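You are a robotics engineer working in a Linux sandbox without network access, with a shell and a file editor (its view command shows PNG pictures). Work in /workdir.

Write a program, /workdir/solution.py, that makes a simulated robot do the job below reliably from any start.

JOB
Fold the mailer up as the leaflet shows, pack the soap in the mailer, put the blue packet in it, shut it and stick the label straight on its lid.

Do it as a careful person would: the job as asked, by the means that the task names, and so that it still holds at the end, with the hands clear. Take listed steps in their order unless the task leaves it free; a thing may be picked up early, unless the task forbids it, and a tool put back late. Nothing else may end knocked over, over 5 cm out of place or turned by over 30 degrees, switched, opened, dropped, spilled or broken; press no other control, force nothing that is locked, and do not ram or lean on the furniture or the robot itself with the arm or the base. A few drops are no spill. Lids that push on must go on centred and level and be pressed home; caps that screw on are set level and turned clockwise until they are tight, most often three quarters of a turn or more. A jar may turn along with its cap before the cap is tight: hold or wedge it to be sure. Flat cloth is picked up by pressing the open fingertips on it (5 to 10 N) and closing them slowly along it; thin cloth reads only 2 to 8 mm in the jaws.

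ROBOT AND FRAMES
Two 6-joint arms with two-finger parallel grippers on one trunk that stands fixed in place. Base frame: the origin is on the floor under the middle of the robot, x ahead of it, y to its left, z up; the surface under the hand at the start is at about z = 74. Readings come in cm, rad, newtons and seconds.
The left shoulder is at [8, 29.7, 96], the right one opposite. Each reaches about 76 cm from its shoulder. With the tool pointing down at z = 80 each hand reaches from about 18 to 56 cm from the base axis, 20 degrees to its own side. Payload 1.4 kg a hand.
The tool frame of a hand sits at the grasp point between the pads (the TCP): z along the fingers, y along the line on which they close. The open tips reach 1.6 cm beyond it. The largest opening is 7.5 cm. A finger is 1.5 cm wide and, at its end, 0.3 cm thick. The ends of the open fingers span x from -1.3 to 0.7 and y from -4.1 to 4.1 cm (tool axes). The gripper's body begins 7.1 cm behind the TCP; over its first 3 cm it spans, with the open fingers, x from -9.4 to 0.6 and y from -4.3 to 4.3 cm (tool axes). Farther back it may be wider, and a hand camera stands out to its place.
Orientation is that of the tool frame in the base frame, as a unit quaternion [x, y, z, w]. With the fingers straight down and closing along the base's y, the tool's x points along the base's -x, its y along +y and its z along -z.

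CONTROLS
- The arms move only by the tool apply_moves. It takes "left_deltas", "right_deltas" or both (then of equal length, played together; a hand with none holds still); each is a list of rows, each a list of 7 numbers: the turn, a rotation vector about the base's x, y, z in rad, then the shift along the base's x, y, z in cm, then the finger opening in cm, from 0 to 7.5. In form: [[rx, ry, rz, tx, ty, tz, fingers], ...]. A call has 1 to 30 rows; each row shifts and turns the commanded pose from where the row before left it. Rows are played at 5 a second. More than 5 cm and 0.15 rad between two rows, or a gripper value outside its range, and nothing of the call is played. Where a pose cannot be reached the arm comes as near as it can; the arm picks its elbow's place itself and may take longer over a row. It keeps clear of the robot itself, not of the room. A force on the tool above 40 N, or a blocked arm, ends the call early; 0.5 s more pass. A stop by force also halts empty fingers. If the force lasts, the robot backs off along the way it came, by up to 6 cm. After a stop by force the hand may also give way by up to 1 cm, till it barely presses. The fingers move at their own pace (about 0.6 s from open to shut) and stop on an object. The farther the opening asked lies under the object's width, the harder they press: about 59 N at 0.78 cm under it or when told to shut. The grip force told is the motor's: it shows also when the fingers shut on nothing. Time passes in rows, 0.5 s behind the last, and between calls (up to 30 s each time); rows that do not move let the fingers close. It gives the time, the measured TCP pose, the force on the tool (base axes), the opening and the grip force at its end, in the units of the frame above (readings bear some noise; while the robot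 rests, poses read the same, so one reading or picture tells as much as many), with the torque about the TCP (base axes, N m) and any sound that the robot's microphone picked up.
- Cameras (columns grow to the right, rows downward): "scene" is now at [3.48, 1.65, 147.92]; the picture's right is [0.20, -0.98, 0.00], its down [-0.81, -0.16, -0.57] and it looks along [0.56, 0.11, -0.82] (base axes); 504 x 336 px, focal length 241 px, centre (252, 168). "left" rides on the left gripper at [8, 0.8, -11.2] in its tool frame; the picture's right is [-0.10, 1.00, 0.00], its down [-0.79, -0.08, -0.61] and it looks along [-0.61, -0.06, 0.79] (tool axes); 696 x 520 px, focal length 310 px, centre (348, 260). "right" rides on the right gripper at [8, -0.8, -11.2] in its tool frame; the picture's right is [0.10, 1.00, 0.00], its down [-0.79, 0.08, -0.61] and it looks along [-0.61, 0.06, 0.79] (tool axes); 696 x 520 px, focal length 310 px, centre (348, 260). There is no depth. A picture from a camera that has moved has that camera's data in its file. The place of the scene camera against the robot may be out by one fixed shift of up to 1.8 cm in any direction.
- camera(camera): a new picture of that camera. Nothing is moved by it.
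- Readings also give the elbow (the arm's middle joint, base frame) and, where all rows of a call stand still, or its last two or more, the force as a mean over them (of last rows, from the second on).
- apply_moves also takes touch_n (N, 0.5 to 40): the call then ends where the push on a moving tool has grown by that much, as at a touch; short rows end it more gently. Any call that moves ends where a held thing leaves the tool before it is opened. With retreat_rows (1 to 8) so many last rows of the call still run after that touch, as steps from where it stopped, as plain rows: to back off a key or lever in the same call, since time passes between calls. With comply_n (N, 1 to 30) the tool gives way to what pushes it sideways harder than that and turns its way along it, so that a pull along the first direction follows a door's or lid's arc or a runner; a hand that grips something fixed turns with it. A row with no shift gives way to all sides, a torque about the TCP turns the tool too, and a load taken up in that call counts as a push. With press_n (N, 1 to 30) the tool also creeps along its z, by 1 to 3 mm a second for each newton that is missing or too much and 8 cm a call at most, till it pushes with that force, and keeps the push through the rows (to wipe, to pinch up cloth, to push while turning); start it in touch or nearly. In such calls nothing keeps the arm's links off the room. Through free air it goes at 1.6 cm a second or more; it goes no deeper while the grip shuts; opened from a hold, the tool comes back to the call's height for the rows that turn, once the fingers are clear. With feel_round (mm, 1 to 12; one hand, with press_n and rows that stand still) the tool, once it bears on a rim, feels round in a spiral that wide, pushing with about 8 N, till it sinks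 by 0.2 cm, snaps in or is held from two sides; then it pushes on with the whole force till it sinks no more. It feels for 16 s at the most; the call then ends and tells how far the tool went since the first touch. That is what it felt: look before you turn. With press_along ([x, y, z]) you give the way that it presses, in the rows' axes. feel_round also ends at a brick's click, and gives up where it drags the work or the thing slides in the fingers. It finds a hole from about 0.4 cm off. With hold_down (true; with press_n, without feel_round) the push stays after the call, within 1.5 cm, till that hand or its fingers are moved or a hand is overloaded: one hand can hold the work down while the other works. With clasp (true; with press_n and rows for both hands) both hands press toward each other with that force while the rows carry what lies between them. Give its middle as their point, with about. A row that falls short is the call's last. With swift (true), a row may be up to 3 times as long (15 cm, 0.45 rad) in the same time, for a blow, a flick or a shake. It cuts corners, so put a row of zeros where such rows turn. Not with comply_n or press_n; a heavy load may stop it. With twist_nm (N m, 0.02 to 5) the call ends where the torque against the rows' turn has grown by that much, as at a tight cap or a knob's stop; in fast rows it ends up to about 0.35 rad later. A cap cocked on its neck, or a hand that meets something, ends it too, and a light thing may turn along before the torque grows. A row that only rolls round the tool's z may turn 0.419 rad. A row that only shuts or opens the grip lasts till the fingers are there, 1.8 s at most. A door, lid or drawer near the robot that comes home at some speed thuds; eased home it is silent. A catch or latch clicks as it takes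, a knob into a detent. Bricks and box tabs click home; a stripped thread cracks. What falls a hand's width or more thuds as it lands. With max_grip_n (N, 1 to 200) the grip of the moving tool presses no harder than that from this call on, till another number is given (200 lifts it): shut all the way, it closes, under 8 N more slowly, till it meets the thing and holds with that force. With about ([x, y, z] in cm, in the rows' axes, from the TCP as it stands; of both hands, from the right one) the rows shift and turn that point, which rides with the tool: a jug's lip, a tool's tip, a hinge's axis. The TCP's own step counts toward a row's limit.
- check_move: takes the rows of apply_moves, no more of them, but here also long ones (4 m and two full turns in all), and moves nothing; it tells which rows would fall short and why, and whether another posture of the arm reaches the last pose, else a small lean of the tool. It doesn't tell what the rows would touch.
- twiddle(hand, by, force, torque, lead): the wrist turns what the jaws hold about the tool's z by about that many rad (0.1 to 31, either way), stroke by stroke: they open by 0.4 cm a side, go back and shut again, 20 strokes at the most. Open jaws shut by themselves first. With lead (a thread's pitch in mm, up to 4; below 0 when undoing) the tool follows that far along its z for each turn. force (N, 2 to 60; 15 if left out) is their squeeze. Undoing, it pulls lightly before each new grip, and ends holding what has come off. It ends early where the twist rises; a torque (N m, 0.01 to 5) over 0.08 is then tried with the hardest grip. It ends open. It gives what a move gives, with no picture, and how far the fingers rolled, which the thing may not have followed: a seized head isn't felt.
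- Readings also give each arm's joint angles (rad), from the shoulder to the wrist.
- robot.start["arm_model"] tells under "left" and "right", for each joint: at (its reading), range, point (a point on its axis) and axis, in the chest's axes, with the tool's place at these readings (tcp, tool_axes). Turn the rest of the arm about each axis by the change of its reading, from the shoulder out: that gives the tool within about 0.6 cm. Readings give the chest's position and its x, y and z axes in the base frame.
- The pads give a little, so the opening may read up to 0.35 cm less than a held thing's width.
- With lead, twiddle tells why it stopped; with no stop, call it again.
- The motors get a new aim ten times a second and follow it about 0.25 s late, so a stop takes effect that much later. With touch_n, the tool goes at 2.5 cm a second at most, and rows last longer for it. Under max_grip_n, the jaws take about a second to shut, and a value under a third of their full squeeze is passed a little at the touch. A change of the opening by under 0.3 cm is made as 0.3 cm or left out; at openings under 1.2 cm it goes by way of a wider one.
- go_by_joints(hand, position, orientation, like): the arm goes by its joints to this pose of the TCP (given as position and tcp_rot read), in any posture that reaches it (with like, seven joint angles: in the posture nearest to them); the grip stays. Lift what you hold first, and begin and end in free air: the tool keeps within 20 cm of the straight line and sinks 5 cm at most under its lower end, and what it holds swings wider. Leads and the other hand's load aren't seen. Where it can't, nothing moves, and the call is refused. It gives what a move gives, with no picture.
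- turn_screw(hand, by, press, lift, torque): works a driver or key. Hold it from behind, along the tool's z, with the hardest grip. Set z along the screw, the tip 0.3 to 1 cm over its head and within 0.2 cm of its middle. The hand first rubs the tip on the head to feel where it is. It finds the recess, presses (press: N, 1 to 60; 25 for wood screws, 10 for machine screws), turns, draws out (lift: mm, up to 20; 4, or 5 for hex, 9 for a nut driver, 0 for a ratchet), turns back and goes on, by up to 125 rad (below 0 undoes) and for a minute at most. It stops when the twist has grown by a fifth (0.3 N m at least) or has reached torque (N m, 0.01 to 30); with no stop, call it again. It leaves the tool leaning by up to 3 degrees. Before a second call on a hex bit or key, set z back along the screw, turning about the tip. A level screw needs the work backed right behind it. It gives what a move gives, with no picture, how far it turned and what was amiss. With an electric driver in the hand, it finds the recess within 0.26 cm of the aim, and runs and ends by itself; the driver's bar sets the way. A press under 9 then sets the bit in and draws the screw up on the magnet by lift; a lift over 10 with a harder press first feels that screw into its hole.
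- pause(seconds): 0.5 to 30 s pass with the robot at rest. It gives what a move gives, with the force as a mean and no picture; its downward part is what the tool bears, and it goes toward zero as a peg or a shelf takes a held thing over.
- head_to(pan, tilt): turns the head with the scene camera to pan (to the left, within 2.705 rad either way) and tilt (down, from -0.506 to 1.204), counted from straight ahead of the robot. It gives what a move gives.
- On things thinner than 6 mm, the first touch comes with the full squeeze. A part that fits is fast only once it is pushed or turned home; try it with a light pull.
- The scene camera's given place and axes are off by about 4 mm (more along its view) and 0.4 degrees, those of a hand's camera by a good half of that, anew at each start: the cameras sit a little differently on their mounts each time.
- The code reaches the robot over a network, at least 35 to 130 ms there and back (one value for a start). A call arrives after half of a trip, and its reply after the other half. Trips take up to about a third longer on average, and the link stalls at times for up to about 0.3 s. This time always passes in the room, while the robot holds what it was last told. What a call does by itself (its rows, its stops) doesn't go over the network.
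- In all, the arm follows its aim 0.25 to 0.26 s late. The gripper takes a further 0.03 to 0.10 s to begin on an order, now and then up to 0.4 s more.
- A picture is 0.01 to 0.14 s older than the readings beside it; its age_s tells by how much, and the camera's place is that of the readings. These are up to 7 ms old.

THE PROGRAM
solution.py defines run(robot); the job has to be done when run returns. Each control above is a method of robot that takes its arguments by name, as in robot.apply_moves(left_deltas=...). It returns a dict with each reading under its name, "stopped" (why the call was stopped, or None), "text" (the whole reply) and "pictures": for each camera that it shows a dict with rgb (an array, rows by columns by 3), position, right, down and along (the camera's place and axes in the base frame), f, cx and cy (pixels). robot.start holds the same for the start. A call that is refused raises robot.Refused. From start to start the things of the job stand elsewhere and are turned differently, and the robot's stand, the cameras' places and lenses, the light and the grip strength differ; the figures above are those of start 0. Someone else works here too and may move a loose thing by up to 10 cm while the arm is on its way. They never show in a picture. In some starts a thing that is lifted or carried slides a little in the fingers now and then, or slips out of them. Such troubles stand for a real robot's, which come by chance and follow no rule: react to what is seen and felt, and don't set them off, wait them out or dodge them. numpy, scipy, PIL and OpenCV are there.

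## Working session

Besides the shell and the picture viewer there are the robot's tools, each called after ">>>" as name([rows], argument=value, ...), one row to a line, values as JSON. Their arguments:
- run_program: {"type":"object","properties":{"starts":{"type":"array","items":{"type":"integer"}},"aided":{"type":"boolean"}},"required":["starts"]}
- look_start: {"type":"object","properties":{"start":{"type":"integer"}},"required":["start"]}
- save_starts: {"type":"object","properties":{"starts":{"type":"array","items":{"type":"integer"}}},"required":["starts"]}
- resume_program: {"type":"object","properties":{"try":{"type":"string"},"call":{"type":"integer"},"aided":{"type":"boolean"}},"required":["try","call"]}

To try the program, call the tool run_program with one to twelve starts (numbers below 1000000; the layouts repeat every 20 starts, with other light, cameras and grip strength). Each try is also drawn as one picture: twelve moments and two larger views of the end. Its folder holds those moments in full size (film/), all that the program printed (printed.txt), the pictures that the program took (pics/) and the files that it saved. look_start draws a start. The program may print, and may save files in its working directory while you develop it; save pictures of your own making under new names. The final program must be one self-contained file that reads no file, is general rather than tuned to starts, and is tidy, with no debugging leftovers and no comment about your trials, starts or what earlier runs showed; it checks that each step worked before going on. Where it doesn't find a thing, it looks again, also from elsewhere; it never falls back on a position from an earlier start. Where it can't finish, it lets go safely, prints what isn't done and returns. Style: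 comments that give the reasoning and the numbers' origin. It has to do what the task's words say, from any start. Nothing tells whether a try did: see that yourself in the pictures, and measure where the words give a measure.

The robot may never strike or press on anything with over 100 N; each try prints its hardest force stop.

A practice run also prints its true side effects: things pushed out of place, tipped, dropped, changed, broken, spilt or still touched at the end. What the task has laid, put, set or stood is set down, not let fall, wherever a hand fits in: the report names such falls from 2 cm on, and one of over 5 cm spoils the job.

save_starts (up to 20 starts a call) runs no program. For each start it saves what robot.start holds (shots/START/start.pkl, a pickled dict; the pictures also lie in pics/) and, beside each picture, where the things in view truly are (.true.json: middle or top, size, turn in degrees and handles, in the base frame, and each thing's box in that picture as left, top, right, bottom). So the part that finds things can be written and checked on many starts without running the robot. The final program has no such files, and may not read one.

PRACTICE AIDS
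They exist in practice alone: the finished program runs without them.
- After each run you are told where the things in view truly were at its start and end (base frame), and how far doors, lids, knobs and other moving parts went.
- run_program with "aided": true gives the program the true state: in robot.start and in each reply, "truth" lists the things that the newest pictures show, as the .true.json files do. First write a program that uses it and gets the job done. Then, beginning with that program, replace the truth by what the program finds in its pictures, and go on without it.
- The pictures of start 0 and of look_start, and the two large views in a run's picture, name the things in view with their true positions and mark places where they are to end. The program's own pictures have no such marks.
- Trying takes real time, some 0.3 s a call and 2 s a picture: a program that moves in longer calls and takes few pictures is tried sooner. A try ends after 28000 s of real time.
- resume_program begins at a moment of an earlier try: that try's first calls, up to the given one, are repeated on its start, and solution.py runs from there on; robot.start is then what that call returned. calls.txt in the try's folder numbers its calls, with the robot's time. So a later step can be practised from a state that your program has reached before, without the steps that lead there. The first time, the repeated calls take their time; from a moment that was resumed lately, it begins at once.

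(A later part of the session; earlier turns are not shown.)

>>> run_program(starts=[1], aided=true)

```text
start 1: the program ran to its end; ended at 11 s after 12 calls; force stops 0; side effects: none; picture: runs/003_start1/film.png
truly, at the start (base frame, cm): mailer middle [39.9, 10.6, 74.1], turned 81.0 degrees; soap middle [35.4, 48.7, 74.9], turned 86.0 degrees; mailer inside top [39.5, 10.7, 74.3], turned 81.0 degrees; blue packet middle [31.9, 33.8, 74.8], turned 36.0 degrees; label middle [34.0, -24.0, 81.5], turned -110.0 degrees; label feeder middle [38.3, -25.5, 77.7], turned -110.0 degrees; mailer right lid wing middle [26.1, 23.0, 74.1], turned to 0.0 degrees (shut 90.0, open 0.0); mailer right back ear middle [34.1, 22.9, 74.1], turned to 0.0 degrees (shut 90.0, open 0.0); mailer right wall top middle [42.2, 25.4, 74.1], turned to -0.0 degrees (shut 90.0, open 0.0); mailer right inner wall middle [42.7, 28.3, 74.1], turned to 0.0 degrees (shut 90.0, open 0.0); mailer right outer wall middle [41.7, 22.5, 74.1], turned to -0.0 degrees (shut 90.0, open 0.0); mailer lid middle [24.6, 13.0, 74.1], turned to -0.0 degrees (shut 90.0, open 0.0); mailer back wall middle [32.2, 11.8, 74.1], turned to -0.0 degrees (shut 90.0, open 0.0); mailer tuck flap middle [17.4, 14.2, 74.1], turned to -0.0 degrees (shut 90.0, open 0.0); bottle cap middle [33.7, -65.5, 75.1], turned 90.0 degrees; mailer right front ear middle [49.2, 20.5, 74.1], turned to -0.0 degrees (shut 90.0, open 0.0)
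truly, at the end (base frame, cm): mailer middle [39.9, 10.6, 74.1], turned 81.0 degrees; soap middle [35.4, 48.7, 74.9], turned 86.0 degrees; mailer inside top [39.5, 10.7, 74.3], turned 81.0 degrees; blue packet middle [31.9, 33.8, 74.8], turned 36.0 degrees; label middle [34.0, -24.0, 81.5], turned -110.0 degrees; label feeder middle [38.3, -25.5, 77.7], turned -110.0 degrees; mailer right inner wall middle [42.7, 28.3, 74.1], turned to 0.0 degrees (shut 90.0, open 0.0); mailer left inner wall middle [37.1, -7.1, 74.1], turned to -0.0 degrees (shut 90.0, open 0.0); mailer right wall top middle [42.2, 25.4, 74.1], turned to -0.0 degrees (shut 90.0, open 0.0); mailer left wall top middle [37.5, -4.2, 74.1], turned to -0.0 degrees (shut 90.0, open 0.0); mailer right outer wall middle [41.7, 22.5, 74.1], turned to -0.0 degrees (shut 90.0, open 0.0); mailer right front ear middle [49.2, 20.5, 74.1], turned to -0.0 degrees (shut 90.0, open 0.0); mailer left back ear middle [30.5, 0.7, 74.1], turned to 0.0 degrees (shut 90.0, open 0.0); mailer left outer wall middle [38.0, -1.2, 74.1], turned to -0.0 degrees (shut 90.0, open 0.0); mailer right back ear middle [34.1, 22.9, 74.1], turned to 0.0 degrees (shut 90.0, open 0.0); mailer left lid wing middle [23.0, 3.1, 74.1], turned to 0.0 degrees (shut 90.0, open 0.0)
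truly, parts that move: mailer right lid wing turns from 90 (shut) to 0 (open) degrees: 0 at the start, 0 to 0 on the way, 0 at the end; mailer right back ear turns from 90 (shut) to 0 (open) degrees: 0 at the start, 0 to 0 on the way, 0 at the end; mailer right wall top turns from 90 (shut) to 0 (open) degrees: -0 at the start, -0 to -0 on the way, -0 at the end; mailer right inner wall turns from 90 (shut) to 0 (open) degrees: 0 at the start, 0 to 0 on the way, 0 at the end; mailer right outer wall turns from 90 (shut) to 0 (open) degrees: -0 at the start, -0 to -0 on the way, -0 at the end; mailer lid turns from 90 (shut) to 0 (open) degrees: -0 at the start, -0 to -0 on the way, -0 at the end; mailer back wall turns from 90 (shut) to 0 (open) degrees: -0 at the start, -0 to -0 on the way, -0 at the end; mailer tuck flap turns from 90 (shut) to 0 (open) degrees: -0 at the start, -0 to -0 on the way, -0 at the end
, 'foot_top_z': [74.0, 75.9]}, {'name': 'mailer inside', 'top': [39.5, 10.7, 74.3], 'size': [14.2, 7.6], 'yaw': 81.0}, {'name': 'blue packet', 'centre': [31.9, 33.8, 74.8], 'size': [6.0, 4.2, 1.7], 'yaw': 36.0, 'tilt': 0, 'foot_top_z': [74.0, 75.7]}, {'name': 'label', 'centre': [34.0, -24.0, 81.5], 'size': [5.0, 7.5, 0.0], 'yaw': -110.0, 'tilt': 0, 'foot_top_z': [81.5, 81.6]}, {'name': 'label feeder', 'centre': [38.3, -25.5, 77.7], 'size': [12.0, 11.8, 7.5], 'yaw': -110.0, 'tilt': 0, 'foot_top_z': [74.0, 81.5]}, {'name': 'mailer right inner wall', 'centre': [42.7, 28.3, 74.1], 'handles': [[43.0, 30.1, 74.1]], 'moves': 'turns', 'axis': [0.99, -0.16, 0.0], 'pivot': [42.3, 25.7, 74.1], 'now': 0.0, 'shut_open': [90.0, 0.0]}, {'name': 'mailer left inner wall', 'centre': [37.1, -7.1, 74.1], 'handles': [[36.8, -8.9, 74.1]], 'moves': 'turns', 'axis': [-0.99, 0.16, 0.0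], 'pivot': [37.5, -4.5, 74.1], 'now': -0.0, 'shut_open': [90.0, 0.0]}, {'name': 'mailer right wall top', 'centre': [42.2, 25.4, 74.1], 'moves': 'turns', 'axis': [0.99, -0.16, 0.0], 'pivot': [42.2, 25.1, 74.1], 'now': -0.0, 'shut_open': [90.0, 0.0]}, {'name': 'mailer left wall top', 'centre': [37.5, -4.2, 74.1], 'moves': 'turns', 'axis': [-0.99, 0.16, 0.0], 'pivot': [37.6, -3.8, 74.1], 'now': -0.0, 'shut_open': [90.0, 0.0]}, {'name': 'mailer right outer wall', 'centre': [41.7, 22.5, 74.1], 'moves': 'turns', 'axis': [0.99, -0.16, 0.0], 'pivot': [41.3, 19.8, 74.1], 'now': -0.0, 'shut_open': [90.0, 0.0]}, {'name': 'mailer right front ear', 'centre': [49.2, 20.5, 74.1], 'handles': [[49.1, 22.3, 74.1]], 'moves': 'turns', 'axis': [0.99, -0.16, 0.0], 'pivot': [49.1, 18.3, 74.1], 'now': -0.0, 'shut_open': [90.0, 0.0]}, {'name': 'mailer left back ear', 'centre': [30.5, 0.7, 74.1], 'handles': [[30.7, -1.0, 74.1]], 'moves': 'turns', 'axis': [-0.99, 0.16, 0.0], 'pivot': [30.7, 3.0, 74.1], 'now': 0.0, 'shut_open': [90.0, 0.0]}, {'name': 'mailer left outer wall', 'centre': [38.0, -1.2, 74.1], 'moves': 'turns', 'axis': [-0.99, 0.16, 0.0], 'pivot': [38.4, 1.4, 74.1], 'now': -0.0, 'shut_open': [90.0, 0.0]}, {'name': 'mailer right back ear', 'centre': [34.1, 22.9, 74.1], 'handles': [[34.7, 24.5, 74.1]], 'moves': 'turns', 'axis': [0.99, -0.16, 0.0], 'pivot': [33.5, 20.7, 74.1], 'now': 0.0, 'shut_open': [90.0, 0.0]}, {'name': 'mailer left lid wing', 'centre': [23.0, 3.1, 74.1], 'handles': [[21.6, 1.6, 74.1]], 'moves': 'turns', 'axis': [-0.99, 0.16, 0.0], 'pivot': [23.5, 4.9, 74.1], 'now': 0.0, 'shut_open': [90.0, 0.0]}]
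```

```bash
cd /workdir && ls runs/003_start1 runs/003_start1/*/; cat runs/003_start1/calls.txt | cut -c1-200; cut -c1-700 runs/003_start1/printed.txt | head -70
```

```text
runs/003_start1:
calls.txt
film
film.png
pics
printed.txt
solution.py

runs/003_start1/film/:
00_0s.png
01_0s.png
02_5s.png
03_5s.png
04_5s.png
05_5s.png
06_9s.png
07_9s.png
08_9s.png
09_9s.png
10_11s.png
11_11s.png

runs/003_start1/pics/:
000_left.json
000_left.png
000_right.json
000_right.png
000_scene.json
000_scene.png
002_left.json
002_left.png
004_left.json
004_left.png
006_left.json
006_left.png
009_left.json
009_left.png
011_scene.json
011_scene.png
013_right.json
013_right.png
1 2.2 s apply_moves
2 2.3 s camera
3 3.7 s apply_moves
4 3.8 s camera
5 5.0 s apply_moves
6 5.1 s camera
7 6.1 s apply_moves
8 6.2 s camera
9 9.0 s apply_moves
10 9.1 s camera
11 10.5 s apply_moves
12 10.6 s camera
/workdir/runs/003_start1 ['Refused', 'start']
left cmd [ 55.  12. 100.] got [54.93, 12.02, 100.05] [-2.0, 1.0, -1.8] [0.431, 0.403, 0.0, 1.452, 0.464, 1.895, 0.293] None
time: 2.2
left_position: [54.93, 12.02, 100.05]
left_tcp_rot: [-0.002, 0.907, -0.001, 0.421]
left_ft_force: [-2.0, 1.0, -1.8]
left_wrist_torque: [0.01, 0.01, -0.03]
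left_finger_gap: 7.49
left_grasp_force: 0.0
left_joint angles: [0.431, 0.403, 0.0, 1.452, 0.464, 1.895, 0.293]
left_elbow: [17.22, 24.81, 120.3]
right_position: [30.7, -37.49, 95.3]
right_tcp_rot: [0.002, 1.0, -0.005, -0.002]
right_ft_force: [-0.1, -0.2, -0.3]
right_wrist_torque: [0.04, 0.0, 0.01]
right_finger_gap: 7.49
right_grasp_force: 0.0
right_joint angles: [-0.246, 0.115, 0.0, 1.812, 1.216, 1.58, -0.244]
right_elbow: [10.9, -31.17, 122.22]
left joints allow a turn about the tool's z of: [2.443, -1.745]
chest position: [-0.0, -0.0, 96.0]
chest axes: [[1.0, 0.0, 0.0], [0.0, 1.0, 0.0], [0.0, 0.0, 1.0]]
head pan, tilt: [0.307, 1.112]
dict_keys(['stopped', 'text', 'time', 'left_position', 'left_tcp_rot', 'left_ft_force', 'left_wrist_torque', 'left_finger_gap', 'left_grasp_force', 'left_joint angles', 'left_elbow', 'right_position', 'right_tcp_rot', 'right_ft_force', 'right_wrist_torque', 'right_finger_gap', 'right_grasp_force', 'right_joint angles', 'right_elbow', "left joints allow a turn about the tool's z of", 'chest position', 'chest axes', 'head pan, tilt', 'truth', 'pictures']) dict_keys([])
taken
dict_keys(['stopped', 'text', 'taken', 'truth', 'pictures'])
left cmd [65. 16. 97.] got [64.99, 16.04, 97.01] [1.7, -1.2, -0.1] [0.283, 0.688, 0.0, 1.196, 0.318, 1.799, 0.166] None
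left cmd [65.  4. 97.] got [64.9, 4.02, 96.79] [-3.3, 1.7, -0.9] [0.496, 0.963, 0.0, 0.707, 0.576, 1.967, 0.302] None
left cmd [ 45.  10. 100.] got [62.56, 4.57, 97.87] [-1.2, -0.2, 1.3] [0.49, 1.103, 0.0, 0.302, 0.983, 1.916, 0.356] None
[{'name': 'mailer', 'centre': [39.9, 10.6, 74.1], 'size': [18.6, 10.3, 0.3], 'yaw': 81.0, 'tilt': 0, 'foot_top_z': [74.0, 74.3]}, {'name': 'soap', 'centre': [35.4, 48.7, 74.9], 'size': [8.5, 5.2, 1.9], 'yaw': 86.0, 'tilt': 0, 'foot_top_z': [74.0, 75.9]}, {'name': 'mailer inside', 'top': [39.5, 10.7, 74.3], 'size': [14.2, 7.6], 'yaw': 81.0}, {'name': 'blue packet', 'centre': [31.9, 33.8, 74.8], 'size': [6.0, 4.2, 1.7], 'yaw': 36.0, 'tilt': 0, 'foot_top_z': [74.0, 75.7]}, {'name': 'label', 'centre': [34.0, -24.0, 81.5], 'size': [5.0, 7.5, 0.0], 'yaw': -110.0, 'tilt': 0, 'foot_top_z': [81.5, 81.6]}, {'name': 'leaflet', 'centre': [69.5, 9.1, 87.3], 'size': [42.0, 19.3, 26.5], 'yaw': -98.0, 'tilt
left cmd [ 30.  45. 100.] got [47.43, 39.74, 97.52] [1.1, 0.9, 0.2] [-0.337, -0.065, 0.0, 2.316, -0.23, 1.262, -0.143] None
[{'name': 'mailer', 'centre': [39.9, 10.6, 74.1], 'size': [18.6, 10.3, 0.3], 'yaw': 81.0, 'tilt': 0, 'foot_top_z': [74.0, 74.3]}, {'name': 'soap', 'centre': [35.4, 48.7, 74.9], 'size': [8.5, 5.2, 1.9], 'yaw': 86.0, 'tilt': 0, 'foot_top_z': [74.0, 75.9]}, {'name': 'mailer inside', 'top': [39.5, 10.7, 74.3], 'size': [14.2, 7.6], 'yaw': 81.0}, {'name': 'blue packet', 'centre': [31.9, 33.8, 74.8], 'size': [6.0, 4.2, 1.7], 'yaw': 36.0, 'tilt': 0, 'foot_top_z': [74.0, 75.7]}, {'name': 'label', 'centre': [34.0, -24.0, 81.5], 'size': [5.0, 7.5, 0.0], 'yaw': -110.0, 'tilt': 0, 'foot_top_z': [81.5, 81.6]}, {'name': 'label feeder', 'centre': [38.3, -25.5, 77.7], 'size': [12.0, 11.8, 7.5], 'yaw': -110.0
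right cmd [ 28. -23.  92.] got [28.02, -22.95, 91.93] [1.2, 0.8, 0.2] [0.26, 0.033, 0.0, 2.033, 1.07, 1.567, 0.257] None
[{'name': 'mailer', 'centre': [39.9, 10.6, 74.1], 'size': [18.6, 10.3, 0.3], 'yaw': 81.0, 'tilt': 0, 'foot_top_z': [74.0, 74.3]}, {'name': 'soap', 'centre': [35.4, 48.7, 74.9], 'size': [8.5, 5.2, 1.9], 'yaw': 86.0, 'tilt': 0, 'foot_top_z': [74.0, 75.9]}, {'name': 'mailer inside', 'top': [39.5, 10.7, 74.3], 'size': [14.2, 7.6], 'yaw': 81.0}, {'name': 'blue packet', 'centre': [31.9, 33.8, 74.8], 'size': [6.0, 4.2, 1.7], 'yaw': 36.0, 'tilt': 0, 'foot_top_z': [74.0, 75.7]}, {'name': 'label', 'centre': [34.0, -24.0, 81.5], 'size': [5.0, 7.5, 0.0], 'yaw': -110.0, 'tilt': 0, 'foot_top_z': [81.5, 81.6]}, {'name': 'label feeder', 'centre': [38.3, -25.5, 77.7], 'size': [12.0, 11.8, 7.5], 'yaw': -110.0
```

View /workdir/runs/003_start1/film.png

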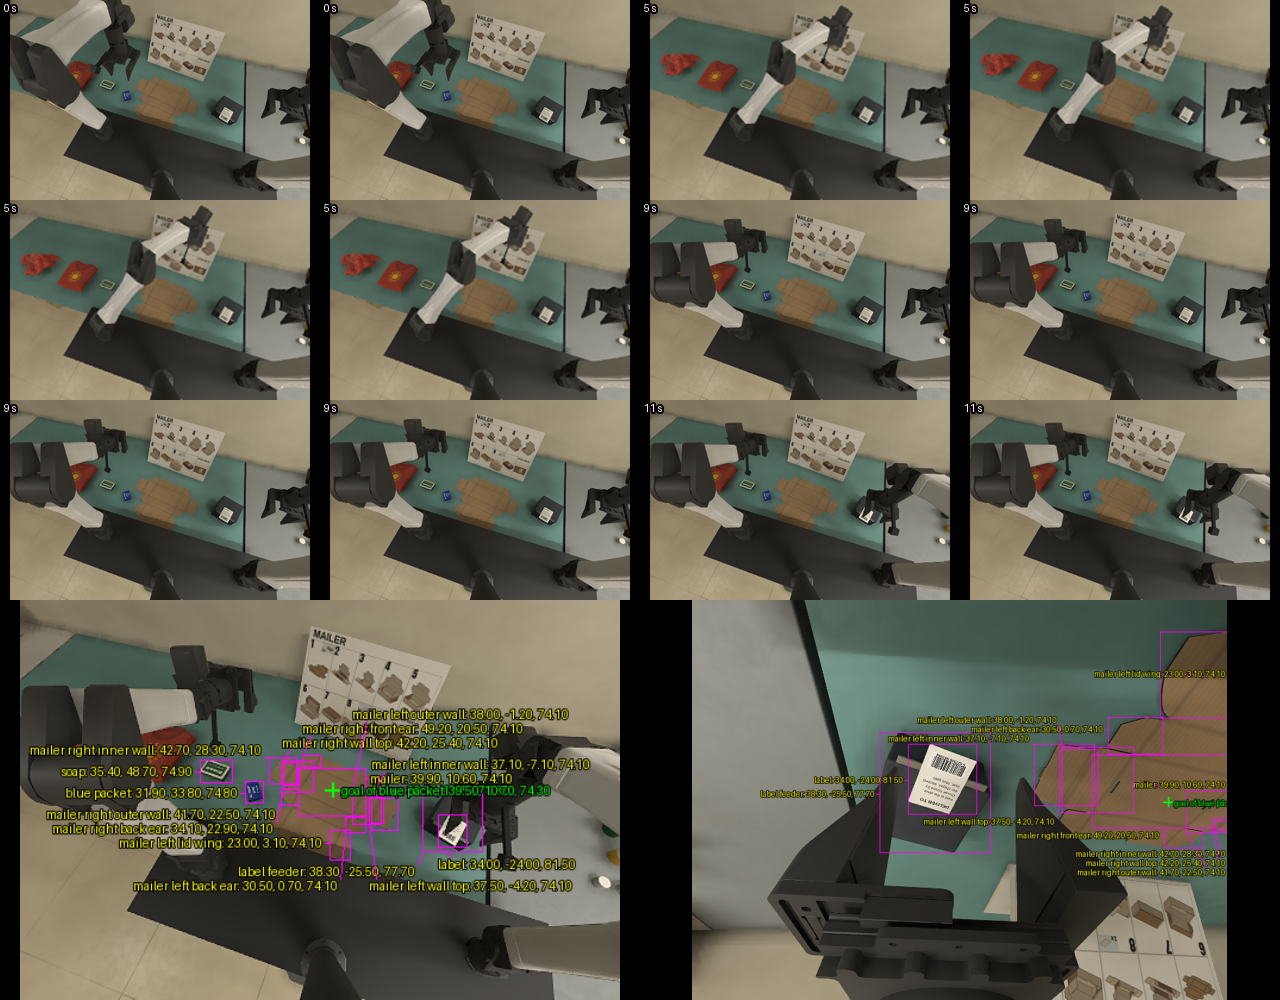

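```bash
cd /workdir && python3 -c "
from PIL import Image
W=Image.new('RGB',(696*2,520*2))
for i,n in enumerate(['002','004','006','009']):
    W.paste(Image.open(f'runs/003_start1/pics/{n}_left.png').rotate(180),(696*(i%2),520*(i//2)))
W.save('v/leaf.png')
"
```

```text
(no output)
```

View /workdir/v/leaf.png

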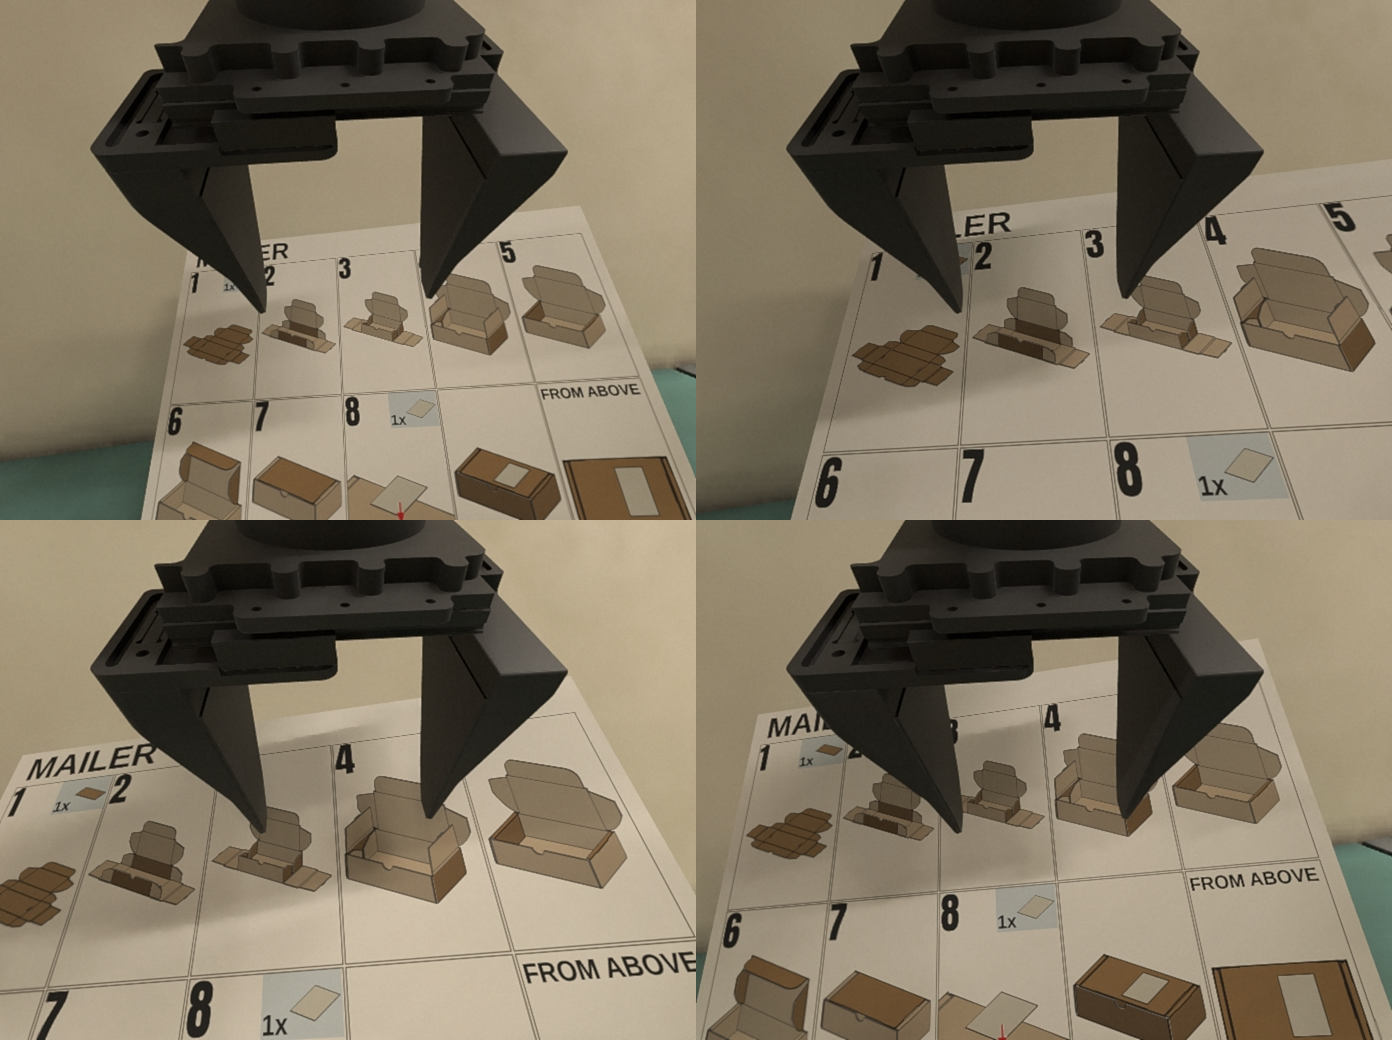

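```bash
cd /workdir && python3 -c "
import importlib
for m in ['mujoco','numba','sklearn','torch','skimage','shapely']:
    try: print(m, importlib.import_module(m).__version__)
    except Exception as e: print(m,'-')
"
python3 - <<'E'
import pickle,numpy as np
np.set_printoptions(precision=3,suppress=True)
for s in [0,1,2,7]:
    d=pickle.load(open(f'shots/{s}/start.pkl','rb'))
    for h in('left','right'):
        m=d['arm_model'][h]; P=np.array(m['point']);A=np.array(m['axis']);q=np.array(m['at']);T=np.array(m['tool_axes']);t=np.array(m['tcp'])
        rad=np.cross(A[1],[0,0,1]); 
        ua=P[3]-P[1]; fa=P[4]-P[3]; w=P[5]-P[4]; w=w-A[5]*(w@A[5])
        ang=lambda v: np.arctan2(v@rad,v[2])
        print(s,h,'sh',(P[1]-P[0])@rad,'L1',np.linalg.norm(ua).round(3),round(ang(ua)-q[1],4),'L2',np.linalg.norm(fa).round(3),round(ang(fa)-q[1]-q[3],4),'L3',np.linalg.norm(w).round(3),round((ang(w)-q[1]-q[3]-q[4]+1)%(2*np.pi)-1,4),'tcp',T@(t-P[4]-w), 'yaw',round(np.arctan2(rad[1],rad[0]),4),q[0], np.array(d[h+'_position'])-t, A[5]@rad, A[6]@T[2])
E
```

```text
mujoco 3.10.0
numba -
sklearn -
torch -
skimage -
shapely -
0 left sh 2.0012070000000004 L1 26.404 0.0002 L2 25.219 -0.2398 L3 7.399 0.0001 tcp [ 4.401  0.004 16.63 ] yaw -0.146 0.14591 [ 0.    0.   95.99] 1.00008261 -1.00000577
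0 right sh 2.0025889999999995 L1 26.404 -0.0002 L2 25.227 -0.2402 L3 7.404 -0.0001 tcp [ 4.402 -0.008 16.631] yaw 0.8247 0.82467 [-0.01  0.   96.  ] -0.9999659299999999 1.00003464
1 left sh 1.9949930000000002 L1 26.398 0.0003 L2 25.218 -0.2404 L3 7.404 -0.0 tcp [ 4.398  0.    16.629] yaw -0.0713 0.07121 [ 0.02  0.   95.99] 0.99997594 -1.00003988
1 right sh 2.000923 L1 26.403 -0.0001 L2 25.226 -0.2402 L3 7.404 -0.0002 tcp [ 4.4   -0.007 16.633] yaw -0.2464 -0.24627 [ 0.01 -0.02 96.01] -0.99999925 1.00008185
2 left sh 2.000837 L1 26.397 0.0001 L2 25.222 -0.24 L3 7.392 0.0 tcp [ 4.397 -0.    16.631] yaw -0.2487 0.24871 [ 0.   -0.01 96.01] 0.99991385 -1.0000541
2 right sh 2.002087000000001 L1 26.397 -0.0001 L2 25.223 -0.2403 L3 7.404 -0.0001 tcp [ 4.4    0.    16.631] yaw 0.8166 0.81664 [-0.01  0.01 95.98] -0.9999635299999999 1.0000148
7 left sh 1.9990040000000002 L1 26.398 0.0 L2 25.22 -0.2402 L3 7.393 -0.0 tcp [ 4.4   -0.003 16.632] yaw -0.4592 0.4592 [ 0.   -0.02 96.  ] 0.9999591999999999 -1.00001229
7 right sh 2.0002539999999995 L1 26.398 0.0001 L2 25.222 -0.24 L3 7.396 0.0001 tcp [ 4.399  0.002 16.633] yaw -0.4284 -0.42848 [-0.02  0.02 96.  ] -0.9999293199999999 1.00006565
```

```bash
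cd /workdir && python3 - <<'E'
import json,glob,numpy as np,collections
np.set_printoptions(precision=3,suppress=True)
acc=collections.defaultdict(list)
for s in range(20):
    T={}
    for f in glob.glob(f'shots/{s}/pics/*.true.json'):
        for t in json.load(open(f))['things']: T[t['name']]=t
    m=T['mailer'];c=np.array(m['centre']);a=np.radians(m['yaw'])
    R=np.array([[np.cos(a),np.sin(a),0],[-np.sin(a),np.cos(a),0],[0,0,1]])
    for n,t in T.items():
        if not n.startswith('mailer '): continue
        for k in('centre','pivot','handles','top'):
            if k in t:
                p=np.array(t[k]).reshape(-1)[:3]; q=R@(p-c); q[2]=p[2]
                if 'left' in n: q[0]*=-1
                acc[(n.replace('left ','').replace('right ',''),k)].append(q)
    if 'label feeder' in T:
        f=T['label feeder'];a=np.radians(f['yaw']);R=np.array([[np.cos(a),np.sin(a),0],[-np.sin(a),np.cos(a),0],[0,0,1]])
        print(s,'label in feeder',R@(np.array(T['label']['centre'])-f['centre']),f['size'])
    print(s,[ (n[7:],t['now']) for n,t in T.items() if abs(t.get('now',0))>0])
for k in sorted(acc): print(k,np.mean(acc[k],0),np.std(acc[k],0),len(acc[k]))
E
cat > dev/kin.py <<'E'
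import numpy as np
from scipy.spatial.transform import Rotation as Rot
DOWN=np.diag([-1.,1,-1])
def Rz(d): return Rot.from_euler('z',d,degrees=True).as_matrix()
def Ry(d): return Rot.from_euler('y',d,degrees=True).as_matrix()
def Rx(d): return Rot.from_euler('x',d,degrees=True).as_matrix()
LO=np.array([-2.583,-1.536,0.035,-1.536,0.035,-2.059]);HI=np.array([3.019,2.059,3.054,1.536,3.107,2.059])
def ik(h,p,R):
    s=1 if h=='left' else -1
    W=np.asarray(p,float)-4.4*R[:,0]-16.63*R[:,2]-[6,30*s,96]
    yaw=np.arctan2(W[1],W[0]); rad=np.array([np.cos(yaw),np.sin(yaw),0]); lat=np.array([-rad[1],rad[0],0])
    z=R[:,2]; phi=np.arctan2(z@rad,z[2])
    if phi<-0.5: phi+=2*np.pi
    q5=np.pi/2+s*np.arcsin(np.clip(z@lat,-1,1))
    a5=np.cos(phi)*rad-np.sin(phi)*np.array([0,0,1.])
    q6=-s*np.arctan2(R[:,0]@np.cross(z,a5),R[:,0]@a5)
    r=W@rad-2-7.4*np.sin(phi); u=W[2]-7.4*np.cos(phi)
    c=(r*r+u*u-26.4**2-25.224**2)/(2*26.4*25.224)
    if abs(c)>1: return None
    e=np.arccos(c); q2=np.arctan2(r,u)-np.arctan2(25.224*np.sin(e),26.4+25.224*np.cos(e)); q3=e+0.2402
    return np.array([-s*yaw,q2,q3,phi-q2-q3,q5,q6])
def margin(h,p,R):
    q=ik(h,p,R)
    if q is None: return -9
    return min((q-LO).min(),(HI-q).min(),q[2]-0.35)
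E
python3 - <<'E'
import sys;sys.path.insert(0,'/workdir/dev')
from kin import *
import pickle
np.set_printoptions(precision=3,suppress=True)
for s in [0,1]:
    d=pickle.load(open(f'/workdir/shots/{s}/start.pkl','rb'))
    for h in('left','right'):
        print(ik(h,d[h+'_position'],Rot.from_quat(d[h+'_tcp_rot']).as_matrix()),d[h+'_joint angles'])
print(ik('left',[55,12,100],Ry(-50)@DOWN),[0.431, 0.403, 0.0, 1.452, 0.464, 1.895, 0.293])
for z in (75.6,80,85,90,95,100):
  for tilt in (0,15,30,45,60,75,90):
    ok=[x for x in range(0,100) if margin('left',[6+x,30,z],Ry(-tilt)@DOWN)>0.03]
    print(z,tilt,(ok[0],ok[-1]) if ok else None,end=' | ')
  print()
E
```

```text
0 []
1 label in feeder [ 0.061 -4.554  3.8  ] [12.0, 11.8, 7.5]
1 []
2 []
3 []
4 label in feeder [-0.047 -4.588  3.8  ] [12.0, 11.8, 7.5]
4 []
5 []
6 []
7 []
8 []
9 []
10 []
11 label in feeder [-0.008 -4.614  3.8  ] [12.0, 11.8, 7.5]
11 []
12 []
13 []
14 []
15 []
16 []
17 label in feeder [-0.031 -4.579  3.8  ] [12.0, 11.8, 7.5]
17 []
18 label in feeder [-0.003 -4.522  3.8  ] [12.0, 11.8, 7.5]
18 []
19 label in feeder [-0.061 -4.554  3.8  ] [12.0, 11.8, 7.5]
19 []
('mailer back ear', 'centre') [11.201  7.673 74.107] [0.069 0.069 0.025] 30
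('mailer back ear', 'handles') [12.931  7.281 74.107] [0.069 0.076 0.025] 30
('mailer back ear', 'pivot') [ 8.983  7.875 74.107] [0.067 0.065 0.025] 30
('mailer back wall', 'centre') [ 0.024  7.813 74.1  ] [0.041 0.043 0.   ] 14
('mailer back wall', 'pivot') [ 0.017  5.152 74.1  ] [0.049 0.041 0.   ] 14
('mailer front ear', 'centre') [11.223 -7.658 74.106] [0.053 0.07  0.025] 31
('mailer front ear', 'handles') [12.939 -7.277 74.106] [0.046 0.075 0.025] 31
('mailer front ear', 'pivot') [ 8.99  -7.874 74.106] [0.056 0.07  0.025] 31
('mailer front wall', 'centre') [-0.046 -7.781 74.106] [0.034 0.038 0.024] 16
('mailer front wall', 'pivot') [-0.025 -5.161 74.106] [0.047 0.032 0.024] 16
('mailer inner wall', 'centre') [17.887  0.006 74.11 ] [0.045 0.109 0.03 ] 29
('mailer inner wall', 'handles') [19.712  0.002 74.11 ] [0.043 0.121 0.03 ] 29
('mailer inner wall', 'pivot') [15.306  0.011 74.11 ] [0.031 0.093 0.03 ] 29
('mailer inside', 'top') [ 0.004  0.401 74.3  ] [0.046 0.026 0.   ] 20
('mailer lid', 'centre') [ 0.016 15.468 74.1  ] [0.051 0.034 0.   ] 9
('mailer lid', 'pivot') [ 0.014 10.455 74.1  ] [0.042 0.039 0.   ] 9
('mailer lid wing', 'centre') [10.09  15.52  74.107] [0.077 0.058 0.025] 15
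('mailer lid wing', 'handles') [11.794 16.604 74.107] [0.075 0.071 0.025] 15
('mailer lid wing', 'pivot') [ 8.18  15.29  74.107] [0.068 0.039 0.025] 15
('mailer outer wall', 'centre') [11.989  0.002 74.107] [0.041 0.076 0.025] 29
('mailer outer wall', 'pivot') [ 9.329  0.01  74.103] [0.039 0.066 0.018] 29
('mailer tuck flap', 'centre') [ 0.047 22.72  74.1  ] [0.112 0.043 0.   ] 6
('mailer tuck flap', 'handles') [ 0.048 24.239 74.1  ] [0.102 0.039 0.   ] 6
('mailer tuck flap', 'pivot') [ 0.009 20.422 74.1  ] [0.073 0.019 0.   ] 6
('mailer wall top', 'centre') [14.98   0.01  74.107] [0.046 0.092 0.025] 30
('mailer wall top', 'pivot') [14.623  0.003 74.107] [0.042 0.089 0.025] 30
[0.146 0.051 1.766 1.325 1.573 0.144] [0.147, 0.051, 0.0, 1.766, 1.325, 1.573, 0.143]
[0.824 0.411 1.423 1.304 1.565 0.822] [0.826, 0.41, 0.0, 1.424, 1.304, 1.566, 0.822]
[ 0.072 -0.026  1.66   1.5    1.573  0.07 ] [0.072, -0.024, 0.0, 1.658, 1.501, 1.573, 0.07]
[-0.246  0.115  1.811  1.216  1.581 -0.242] [-0.246, 0.115, 0.0, 1.812, 1.216, 1.58, -0.244]
[0.432 0.405 1.453 0.459 1.897 0.288] [0.431, 0.403, 0.0, 1.452, 0.464, 1.895, 0.293]
75.6 0 (7, 48) | 75.6 15 (13, 55) | 75.6 30 (20, 61) | 75.6 45 (26, 67) | 75.6 60 (33, 71) | 75.6 75 (47, 74) | 75.6 90 (59, 74) | 
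80 0 (3, 48) | 80 15 (8, 54) | 80 30 (17, 61) | 80 45 (25, 67) | 80 60 (30, 72) | 80 75 (43, 75) | 80 90 (57, 76) | 
85 0 (0, 47) | 85 15 (1, 53) | 85 30 (7, 60) | 85 45 (14, 66) | 85 60 (29, 71) | 85 75 (35, 75) | 85 90 (54, 77) | 
90 0 (0, 45) | 90 15 (2, 52) | 90 30 (5, 58) | 90 45 (12, 65) | 90 60 (19, 71) | 90 75 (33, 75) | 90 90 (48, 77) | 
95 0 (4, 41) | 95 15 (4, 49) | 95 30 (5, 56) | 95 45 (9, 63) | 95 60 (16, 69) | 95 75 (22, 74) | 95 90 (35, 77) | 
100 0 (11, 34) | 100 15 (8, 46) | 100 30 (6, 54) | 100 45 (9, 61) | 100 60 (13, 68) | 100 75 (20, 73) | 100 90 (30, 76) | 
```

```bash
cd /workdir && cat > dev/base1.py <<'E'
import json, pickle, os
class B:
    def __init__(s,robot):
        s.r=robot; s.last=robot.start
        s.p={h:np.array(s.last[h+'_position'],float) for h in('left','right')}
        s.R={h:Rot.from_quat(s.last[h+'_tcp_rot']).as_matrix() for h in('left','right')}
        s.g={h:min(7.5,max(0,s.last[h+'_finger_gap'])) for h in('left','right')}
    def go(s,h,p=None,R=None,g=None,step=4,**kw):
        p=s.p[h] if p is None else np.array(p,float); R=s.R[h] if R is None else R; g=s.g[h] if g is None else g
        rv=Rot.from_matrix(R@s.R[h].T).as_rotvec(); d=p-s.p[h]
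        n=int(max(1,np.ceil(np.linalg.norm(d)/step),np.ceil(np.linalg.norm(rv)/0.14)))
        m=min(margin(h,s.p[h]+d*t,Rot.from_rotvec(rv*t).as_matrix()@s.R[h]) for t in np.linspace(0,1,n+1))
        if m<0: print('UNREACHABLE',m)
        rows=[[*map(float,rv/n),*map(float,d/n),float(g)]]*n
        for i in range(0,n,30):
            s.last=s.r.apply_moves(**{h+'_deltas':rows[i:i+30]},**kw)
        s.p[h]=p;s.R[h]=R;s.g[h]=g
        e=np.degrees(Rot.from_matrix(Rot.from_quat(s.last[h+'_tcp_rot']).as_matrix()@R.T).as_rotvec())
        print(h,'cmd',np.round(p,2),'got',s.last[h+'_position'],np.round(e,1),s.last[h+'_ft_force'],s.last[h+'_finger_gap'],s.last['stopped'])
        return s.last
E
cat dev/kin.py dev/base1.py > solution.py; cat >> solution.py <<'E'
def run(robot):
    b=B(robot)
    b.go('left',[55,17,84],Ry(-50)@DOWN)
    robot.camera(camera='left')
    b.go('left',[55,2,84],Ry(-50)@DOWN)
    robot.camera(camera='left')
    b.go('left',[40,20,90],Ry(-10)@DOWN)
    robot.camera(camera='left')
    b.go('left',[50,20,90],Ry(-10)@DOWN)
    robot.camera(camera='left')
    b.go('left',[28,14,90],Ry(0)@DOWN)
    robot.camera(camera='left')
    b.go('left',[35,2,88],Rz(-70)@Ry(-70)@DOWN)
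    b.go('right',[30,-20,98],DOWN)
    b.go('right',[36,-6,78],Rz(20)@DOWN,g=0)
    robot.camera(camera='left')
    b.go('right',[38,-6,78],Rz(110)@DOWN,g=0)
    robot.camera(camera='left')
    b.go('right',[38,-6,78],Rz(110)@DOWN,g=7.5)
    robot.pause(seconds=0.5)
    robot.camera(camera='left')
    b.go('right',[38,-6,78],Rz(-70)@DOWN,g=0)
    robot.camera(camera='left')
    robot.camera(camera='right')
    b.go('right',[38,-6,90],DOWN,g=7.5)
    b.go('right',[25,-35,95],DOWN,g=7.5)
    b.go('left',[31,-14,86],Rz(-70)@Ry(-70)@DOWN)
    robot.camera(camera='left')
E
```

```text
(no output)
```

>>> run_program(starts=[1])

```text
start 1: the program ran to its end; ended at 34 s after 26 calls; force stops 0; side effects: none; picture: runs/004_start1/film.png
truly, at the start (base frame, cm): mailer middle [39.9, 10.6, 74.1], turned 81.0 degrees; soap middle [35.4, 48.7, 74.9], turned 86.0 degrees; mailer inside top [39.5, 10.7, 74.3], turned 81.0 degrees; blue packet middle [31.9, 33.8, 74.8], turned 36.0 degrees; label middle [34.0, -24.0, 81.5], turned -110.0 degrees; label feeder middle [38.3, -25.5, 77.7], turned -110.0 degrees; mailer right lid wing middle [26.1, 23.0, 74.1], turned to 0.0 degrees (shut 90.0, open 0.0); mailer right back ear middle [34.1, 22.9, 74.1], turned to 0.0 degrees (shut 90.0, open 0.0); mailer right wall top middle [42.2, 25.4, 74.1], turned to -0.0 degrees (shut 90.0, open 0.0); mailer right inner wall middle [42.7, 28.3, 74.1], turned to 0.0 degrees (shut 90.0, open 0.0); mailer right outer wall middle [41.7, 22.5, 74.1], turned to -0.0 degrees (shut 90.0, open 0.0); mailer lid middle [24.6, 13.0, 74.1], turned to -0.0 degrees (shut 90.0, open 0.0); mailer back wall middle [32.2, 11.8, 74.1], turned to -0.0 degrees (shut 90.0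, open 0.0); mailer tuck flap middle [17.4, 14.2, 74.1], turned to -0.0 degrees (shut 90.0, open 0.0); bottle cap middle [33.7, -65.5, 75.1], turned 90.0 degrees; mailer right front ear middle [49.2, 20.5, 74.1], turned to -0.0 degrees (shut 90.0, open 0.0)
truly, at the end (base frame, cm): mailer middle [39.9, 10.6, 74.1], turned 81.0 degrees; soap middle [35.4, 48.7, 74.9], turned 86.0 degrees; mailer inside top [39.5, 10.7, 74.3], turned 81.0 degrees; label middle [34.0, -24.0, 81.5], turned -110.0 degrees; mailer left inner wall middle [37.1, -7.1, 74.1], turned to -0.0 degrees (shut 90.0, open 0.0); mailer left wall top middle [37.5, -4.2, 74.1], turned to -0.0 degrees (shut 90.0, open 0.0); label feeder middle [38.3, -25.5, 77.7], turned -110.0 degrees; mailer left outer wall middle [38.0, -1.2, 74.1], turned to -0.0 degrees (shut 90.0, open 0.0); mailer left back ear middle [30.5, 0.7, 74.1], turned to 0.0 degrees (shut 90.0, open 0.0); mailer left front ear middle [45.7, -1.7, 74.1], turned to -0.0 degrees (shut 90.0, open 0.0); mailer left lid wing middle [23.0, 3.1, 74.1], turned to 0.0 degrees (shut 90.0, open 0.0); mailer back wall middle [32.2, 11.8, 74.1], turned to -0.0 degrees (shut 90.0, open 0.0); mailer lid middle [24.6, 13.0, 74.1], turned to -0.0 degrees (shut 90.0, open 0.0); mailer front wall middle [47.5, 9.4, 74.1], turned to 0.0 degrees (shut 90.0, open 0.0); mailer tuck flap middle [17.4, 14.2, 74.1], turned to -0.0 degrees (shut 90.0, open 0.0); mailer right back ear middle [34.1, 22.9, 74.1], turned to 0.0 degrees (shut 90.0, open 0.0)
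truly, parts that move: mailer right lid wing turns from 90 (shut) to 0 (open) degrees: 0 at the start, 0 to 0 on the way, 0 at the end; mailer right back ear turns from 90 (shut) to 0 (open) degrees: 0 at the start, 0 to 0 on the way, 0 at the end; mailer right wall top turns from 90 (shut) to 0 (open) degrees: -0 at the start, -0 to -0 on the way, -0 at the end; mailer right inner wall turns from 90 (shut) to 0 (open) degrees: 0 at the start, 0 to 0 on the way, 0 at the end; mailer right outer wall turns from 90 (shut) to 0 (open) degrees: -0 at the start, -0 to -0 on the way, -0 at the end; mailer lid turns from 90 (shut) to 0 (open) degrees: -0 at the start, -0 to -0 on the way, -0 at the end; mailer back wall turns from 90 (shut) to 0 (open) degrees: -0 at the start, -0 to -0 on the way, -0 at the end; mailer tuck flap turns from 90 (shut) to 0 (open) degrees: -0 at the start, -0 to -0 on the way, -0 at the end
left cmd [55. 17. 84.] got [54.96, 16.93, 83.94] [-0.3  0.   0. ] [1.1, -0.4, -1.6] 7.49 None
left cmd [55.  2. 84.] got [54.98, 2.03, 83.95] [-0.2 -0.1 -0.2] [-2.2, 1.0, -0.1] 7.49 None
left cmd [40. 20. 90.] got [39.89, 20.04, 89.94] [-0.1  0.   0.3] [1.4, -0.7, 0.6] 7.49 None
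left cmd [50. 20. 90.] got [49.93, 20.01, 90.0] [-0.1 -0.2  0.2] [-2.4, -0.2, 0.5] 7.49 None
left cmd [28. 14. 90.] got [27.96, 14.05, 89.98] [0.2 0.3 0. ] [1.2, -0.2, 0.3] 7.49 None
left cmd [35.  2. 88.] got [34.94, 2.03, 88.04] [0.  0.2 0.1] [-0.4, -1.0, 0.5] 7.49 None
right cmd [ 30. -20.  98.] got [29.9, -19.91, 97.98] [ 0.2 -0.1  0.3] [-1.4, -0.6, -0.5] 7.49 None
right cmd [36. -6. 78.] got [35.92, -5.9, 78.01] [-0.1 -0.2 -0.3] [-2.0, -1.5, 0.7] 0.0 None
right cmd [38. -6. 78.] got [38.34, -6.41, 77.89] [-0.7 -1.  -1.8] [3.1, -1.4, -2.1] 0.0 None
right cmd [38. -6. 78.] got [38.37, -6.31, 78.0] [-0.9 -1.1 -0.5] [3.7, -2.2, -2.2] 7.49 None
right cmd [38. -6. 78.] got [38.02, -6.0, 77.88] [-0.2  0.1  0.4] [0.4, 0.0, -0.5] 0.0 None
right cmd [38. -6. 90.] got [38.06, -5.94, 90.03] [ 0.1 -0.2 -0.1] [-2.1, -1.6, 0.2] 7.49 None
right cmd [ 25. -35.  95.] got [25.13, -34.97, 94.97] [-0.5 -0.1 -0.1] [1.5, 0.2, 0.8] 7.49 None
left cmd [ 31. -14.  86.] got [30.85, -14.0, 86.03] [0.1 0.1 0. ] [-0.3, 0.3, 1.1] 7.49 None
```

```bash
cd /workdir && cat > dev/sheet.py <<'E'
import sys,glob,os
from PIL import Image,ImageDraw
# usage: sheet.py run out cols scale [names...]   (hand pictures are turned upright)
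run=glob.glob(f'/workdir/runs/{int(sys.argv[1]):03d}_*')[0]; out=sys.argv[2]; cols=int(sys.argv[3]); sc=float(sys.argv[4])
fs=[]
for n in sys.argv[5:]: fs+=sorted(glob.glob(f'{run}/pics/{n}*.png'))
if not sys.argv[5:]: fs=[f for f in sorted(glob.glob(f'{run}/pics/*.png')) if '/000_' not in f]
ims=[Image.open(f) for f in fs]
w=int(max(i.width for i in ims)*sc);h=int(max(i.height for i in ims)*sc)
W=Image.new('RGB',(w*cols,h*((len(fs)+cols-1)//cols)))
for i,(f,im) in enumerate(zip(fs,ims)):
    if 'scene' not in f: im=im.rotate(180)
    k=min(w/im.width,h/im.height); im=im.resize((int(im.width*k),int(im.height*k)),Image.LANCZOS)
    ImageDraw.Draw(im).text((3,3),os.path.basename(f),fill=(255,255,0)); W.paste(im,(w*(i%cols),h*(i//cols)))
W.save('/workdir/v/'+out+'.png'); print([os.path.basename(f) for f in fs])
E
ls runs/004_start1/pics | grep png; python3 dev/sheet.py 4 a 3 0.8
```

```text
000_left.png
000_right.png
000_scene.png
002_left.png
004_left.png
007_left.png
009_left.png
011_left.png
016_left.png
019_left.png
022_left.png
025_left.png
026_right.png
031_left.png
['002_left.png', '004_left.png', '007_left.png', '009_left.png', '011_left.png', '016_left.png', '019_left.png', '022_left.png', '025_left.png', '026_right.png', '031_left.png']
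```

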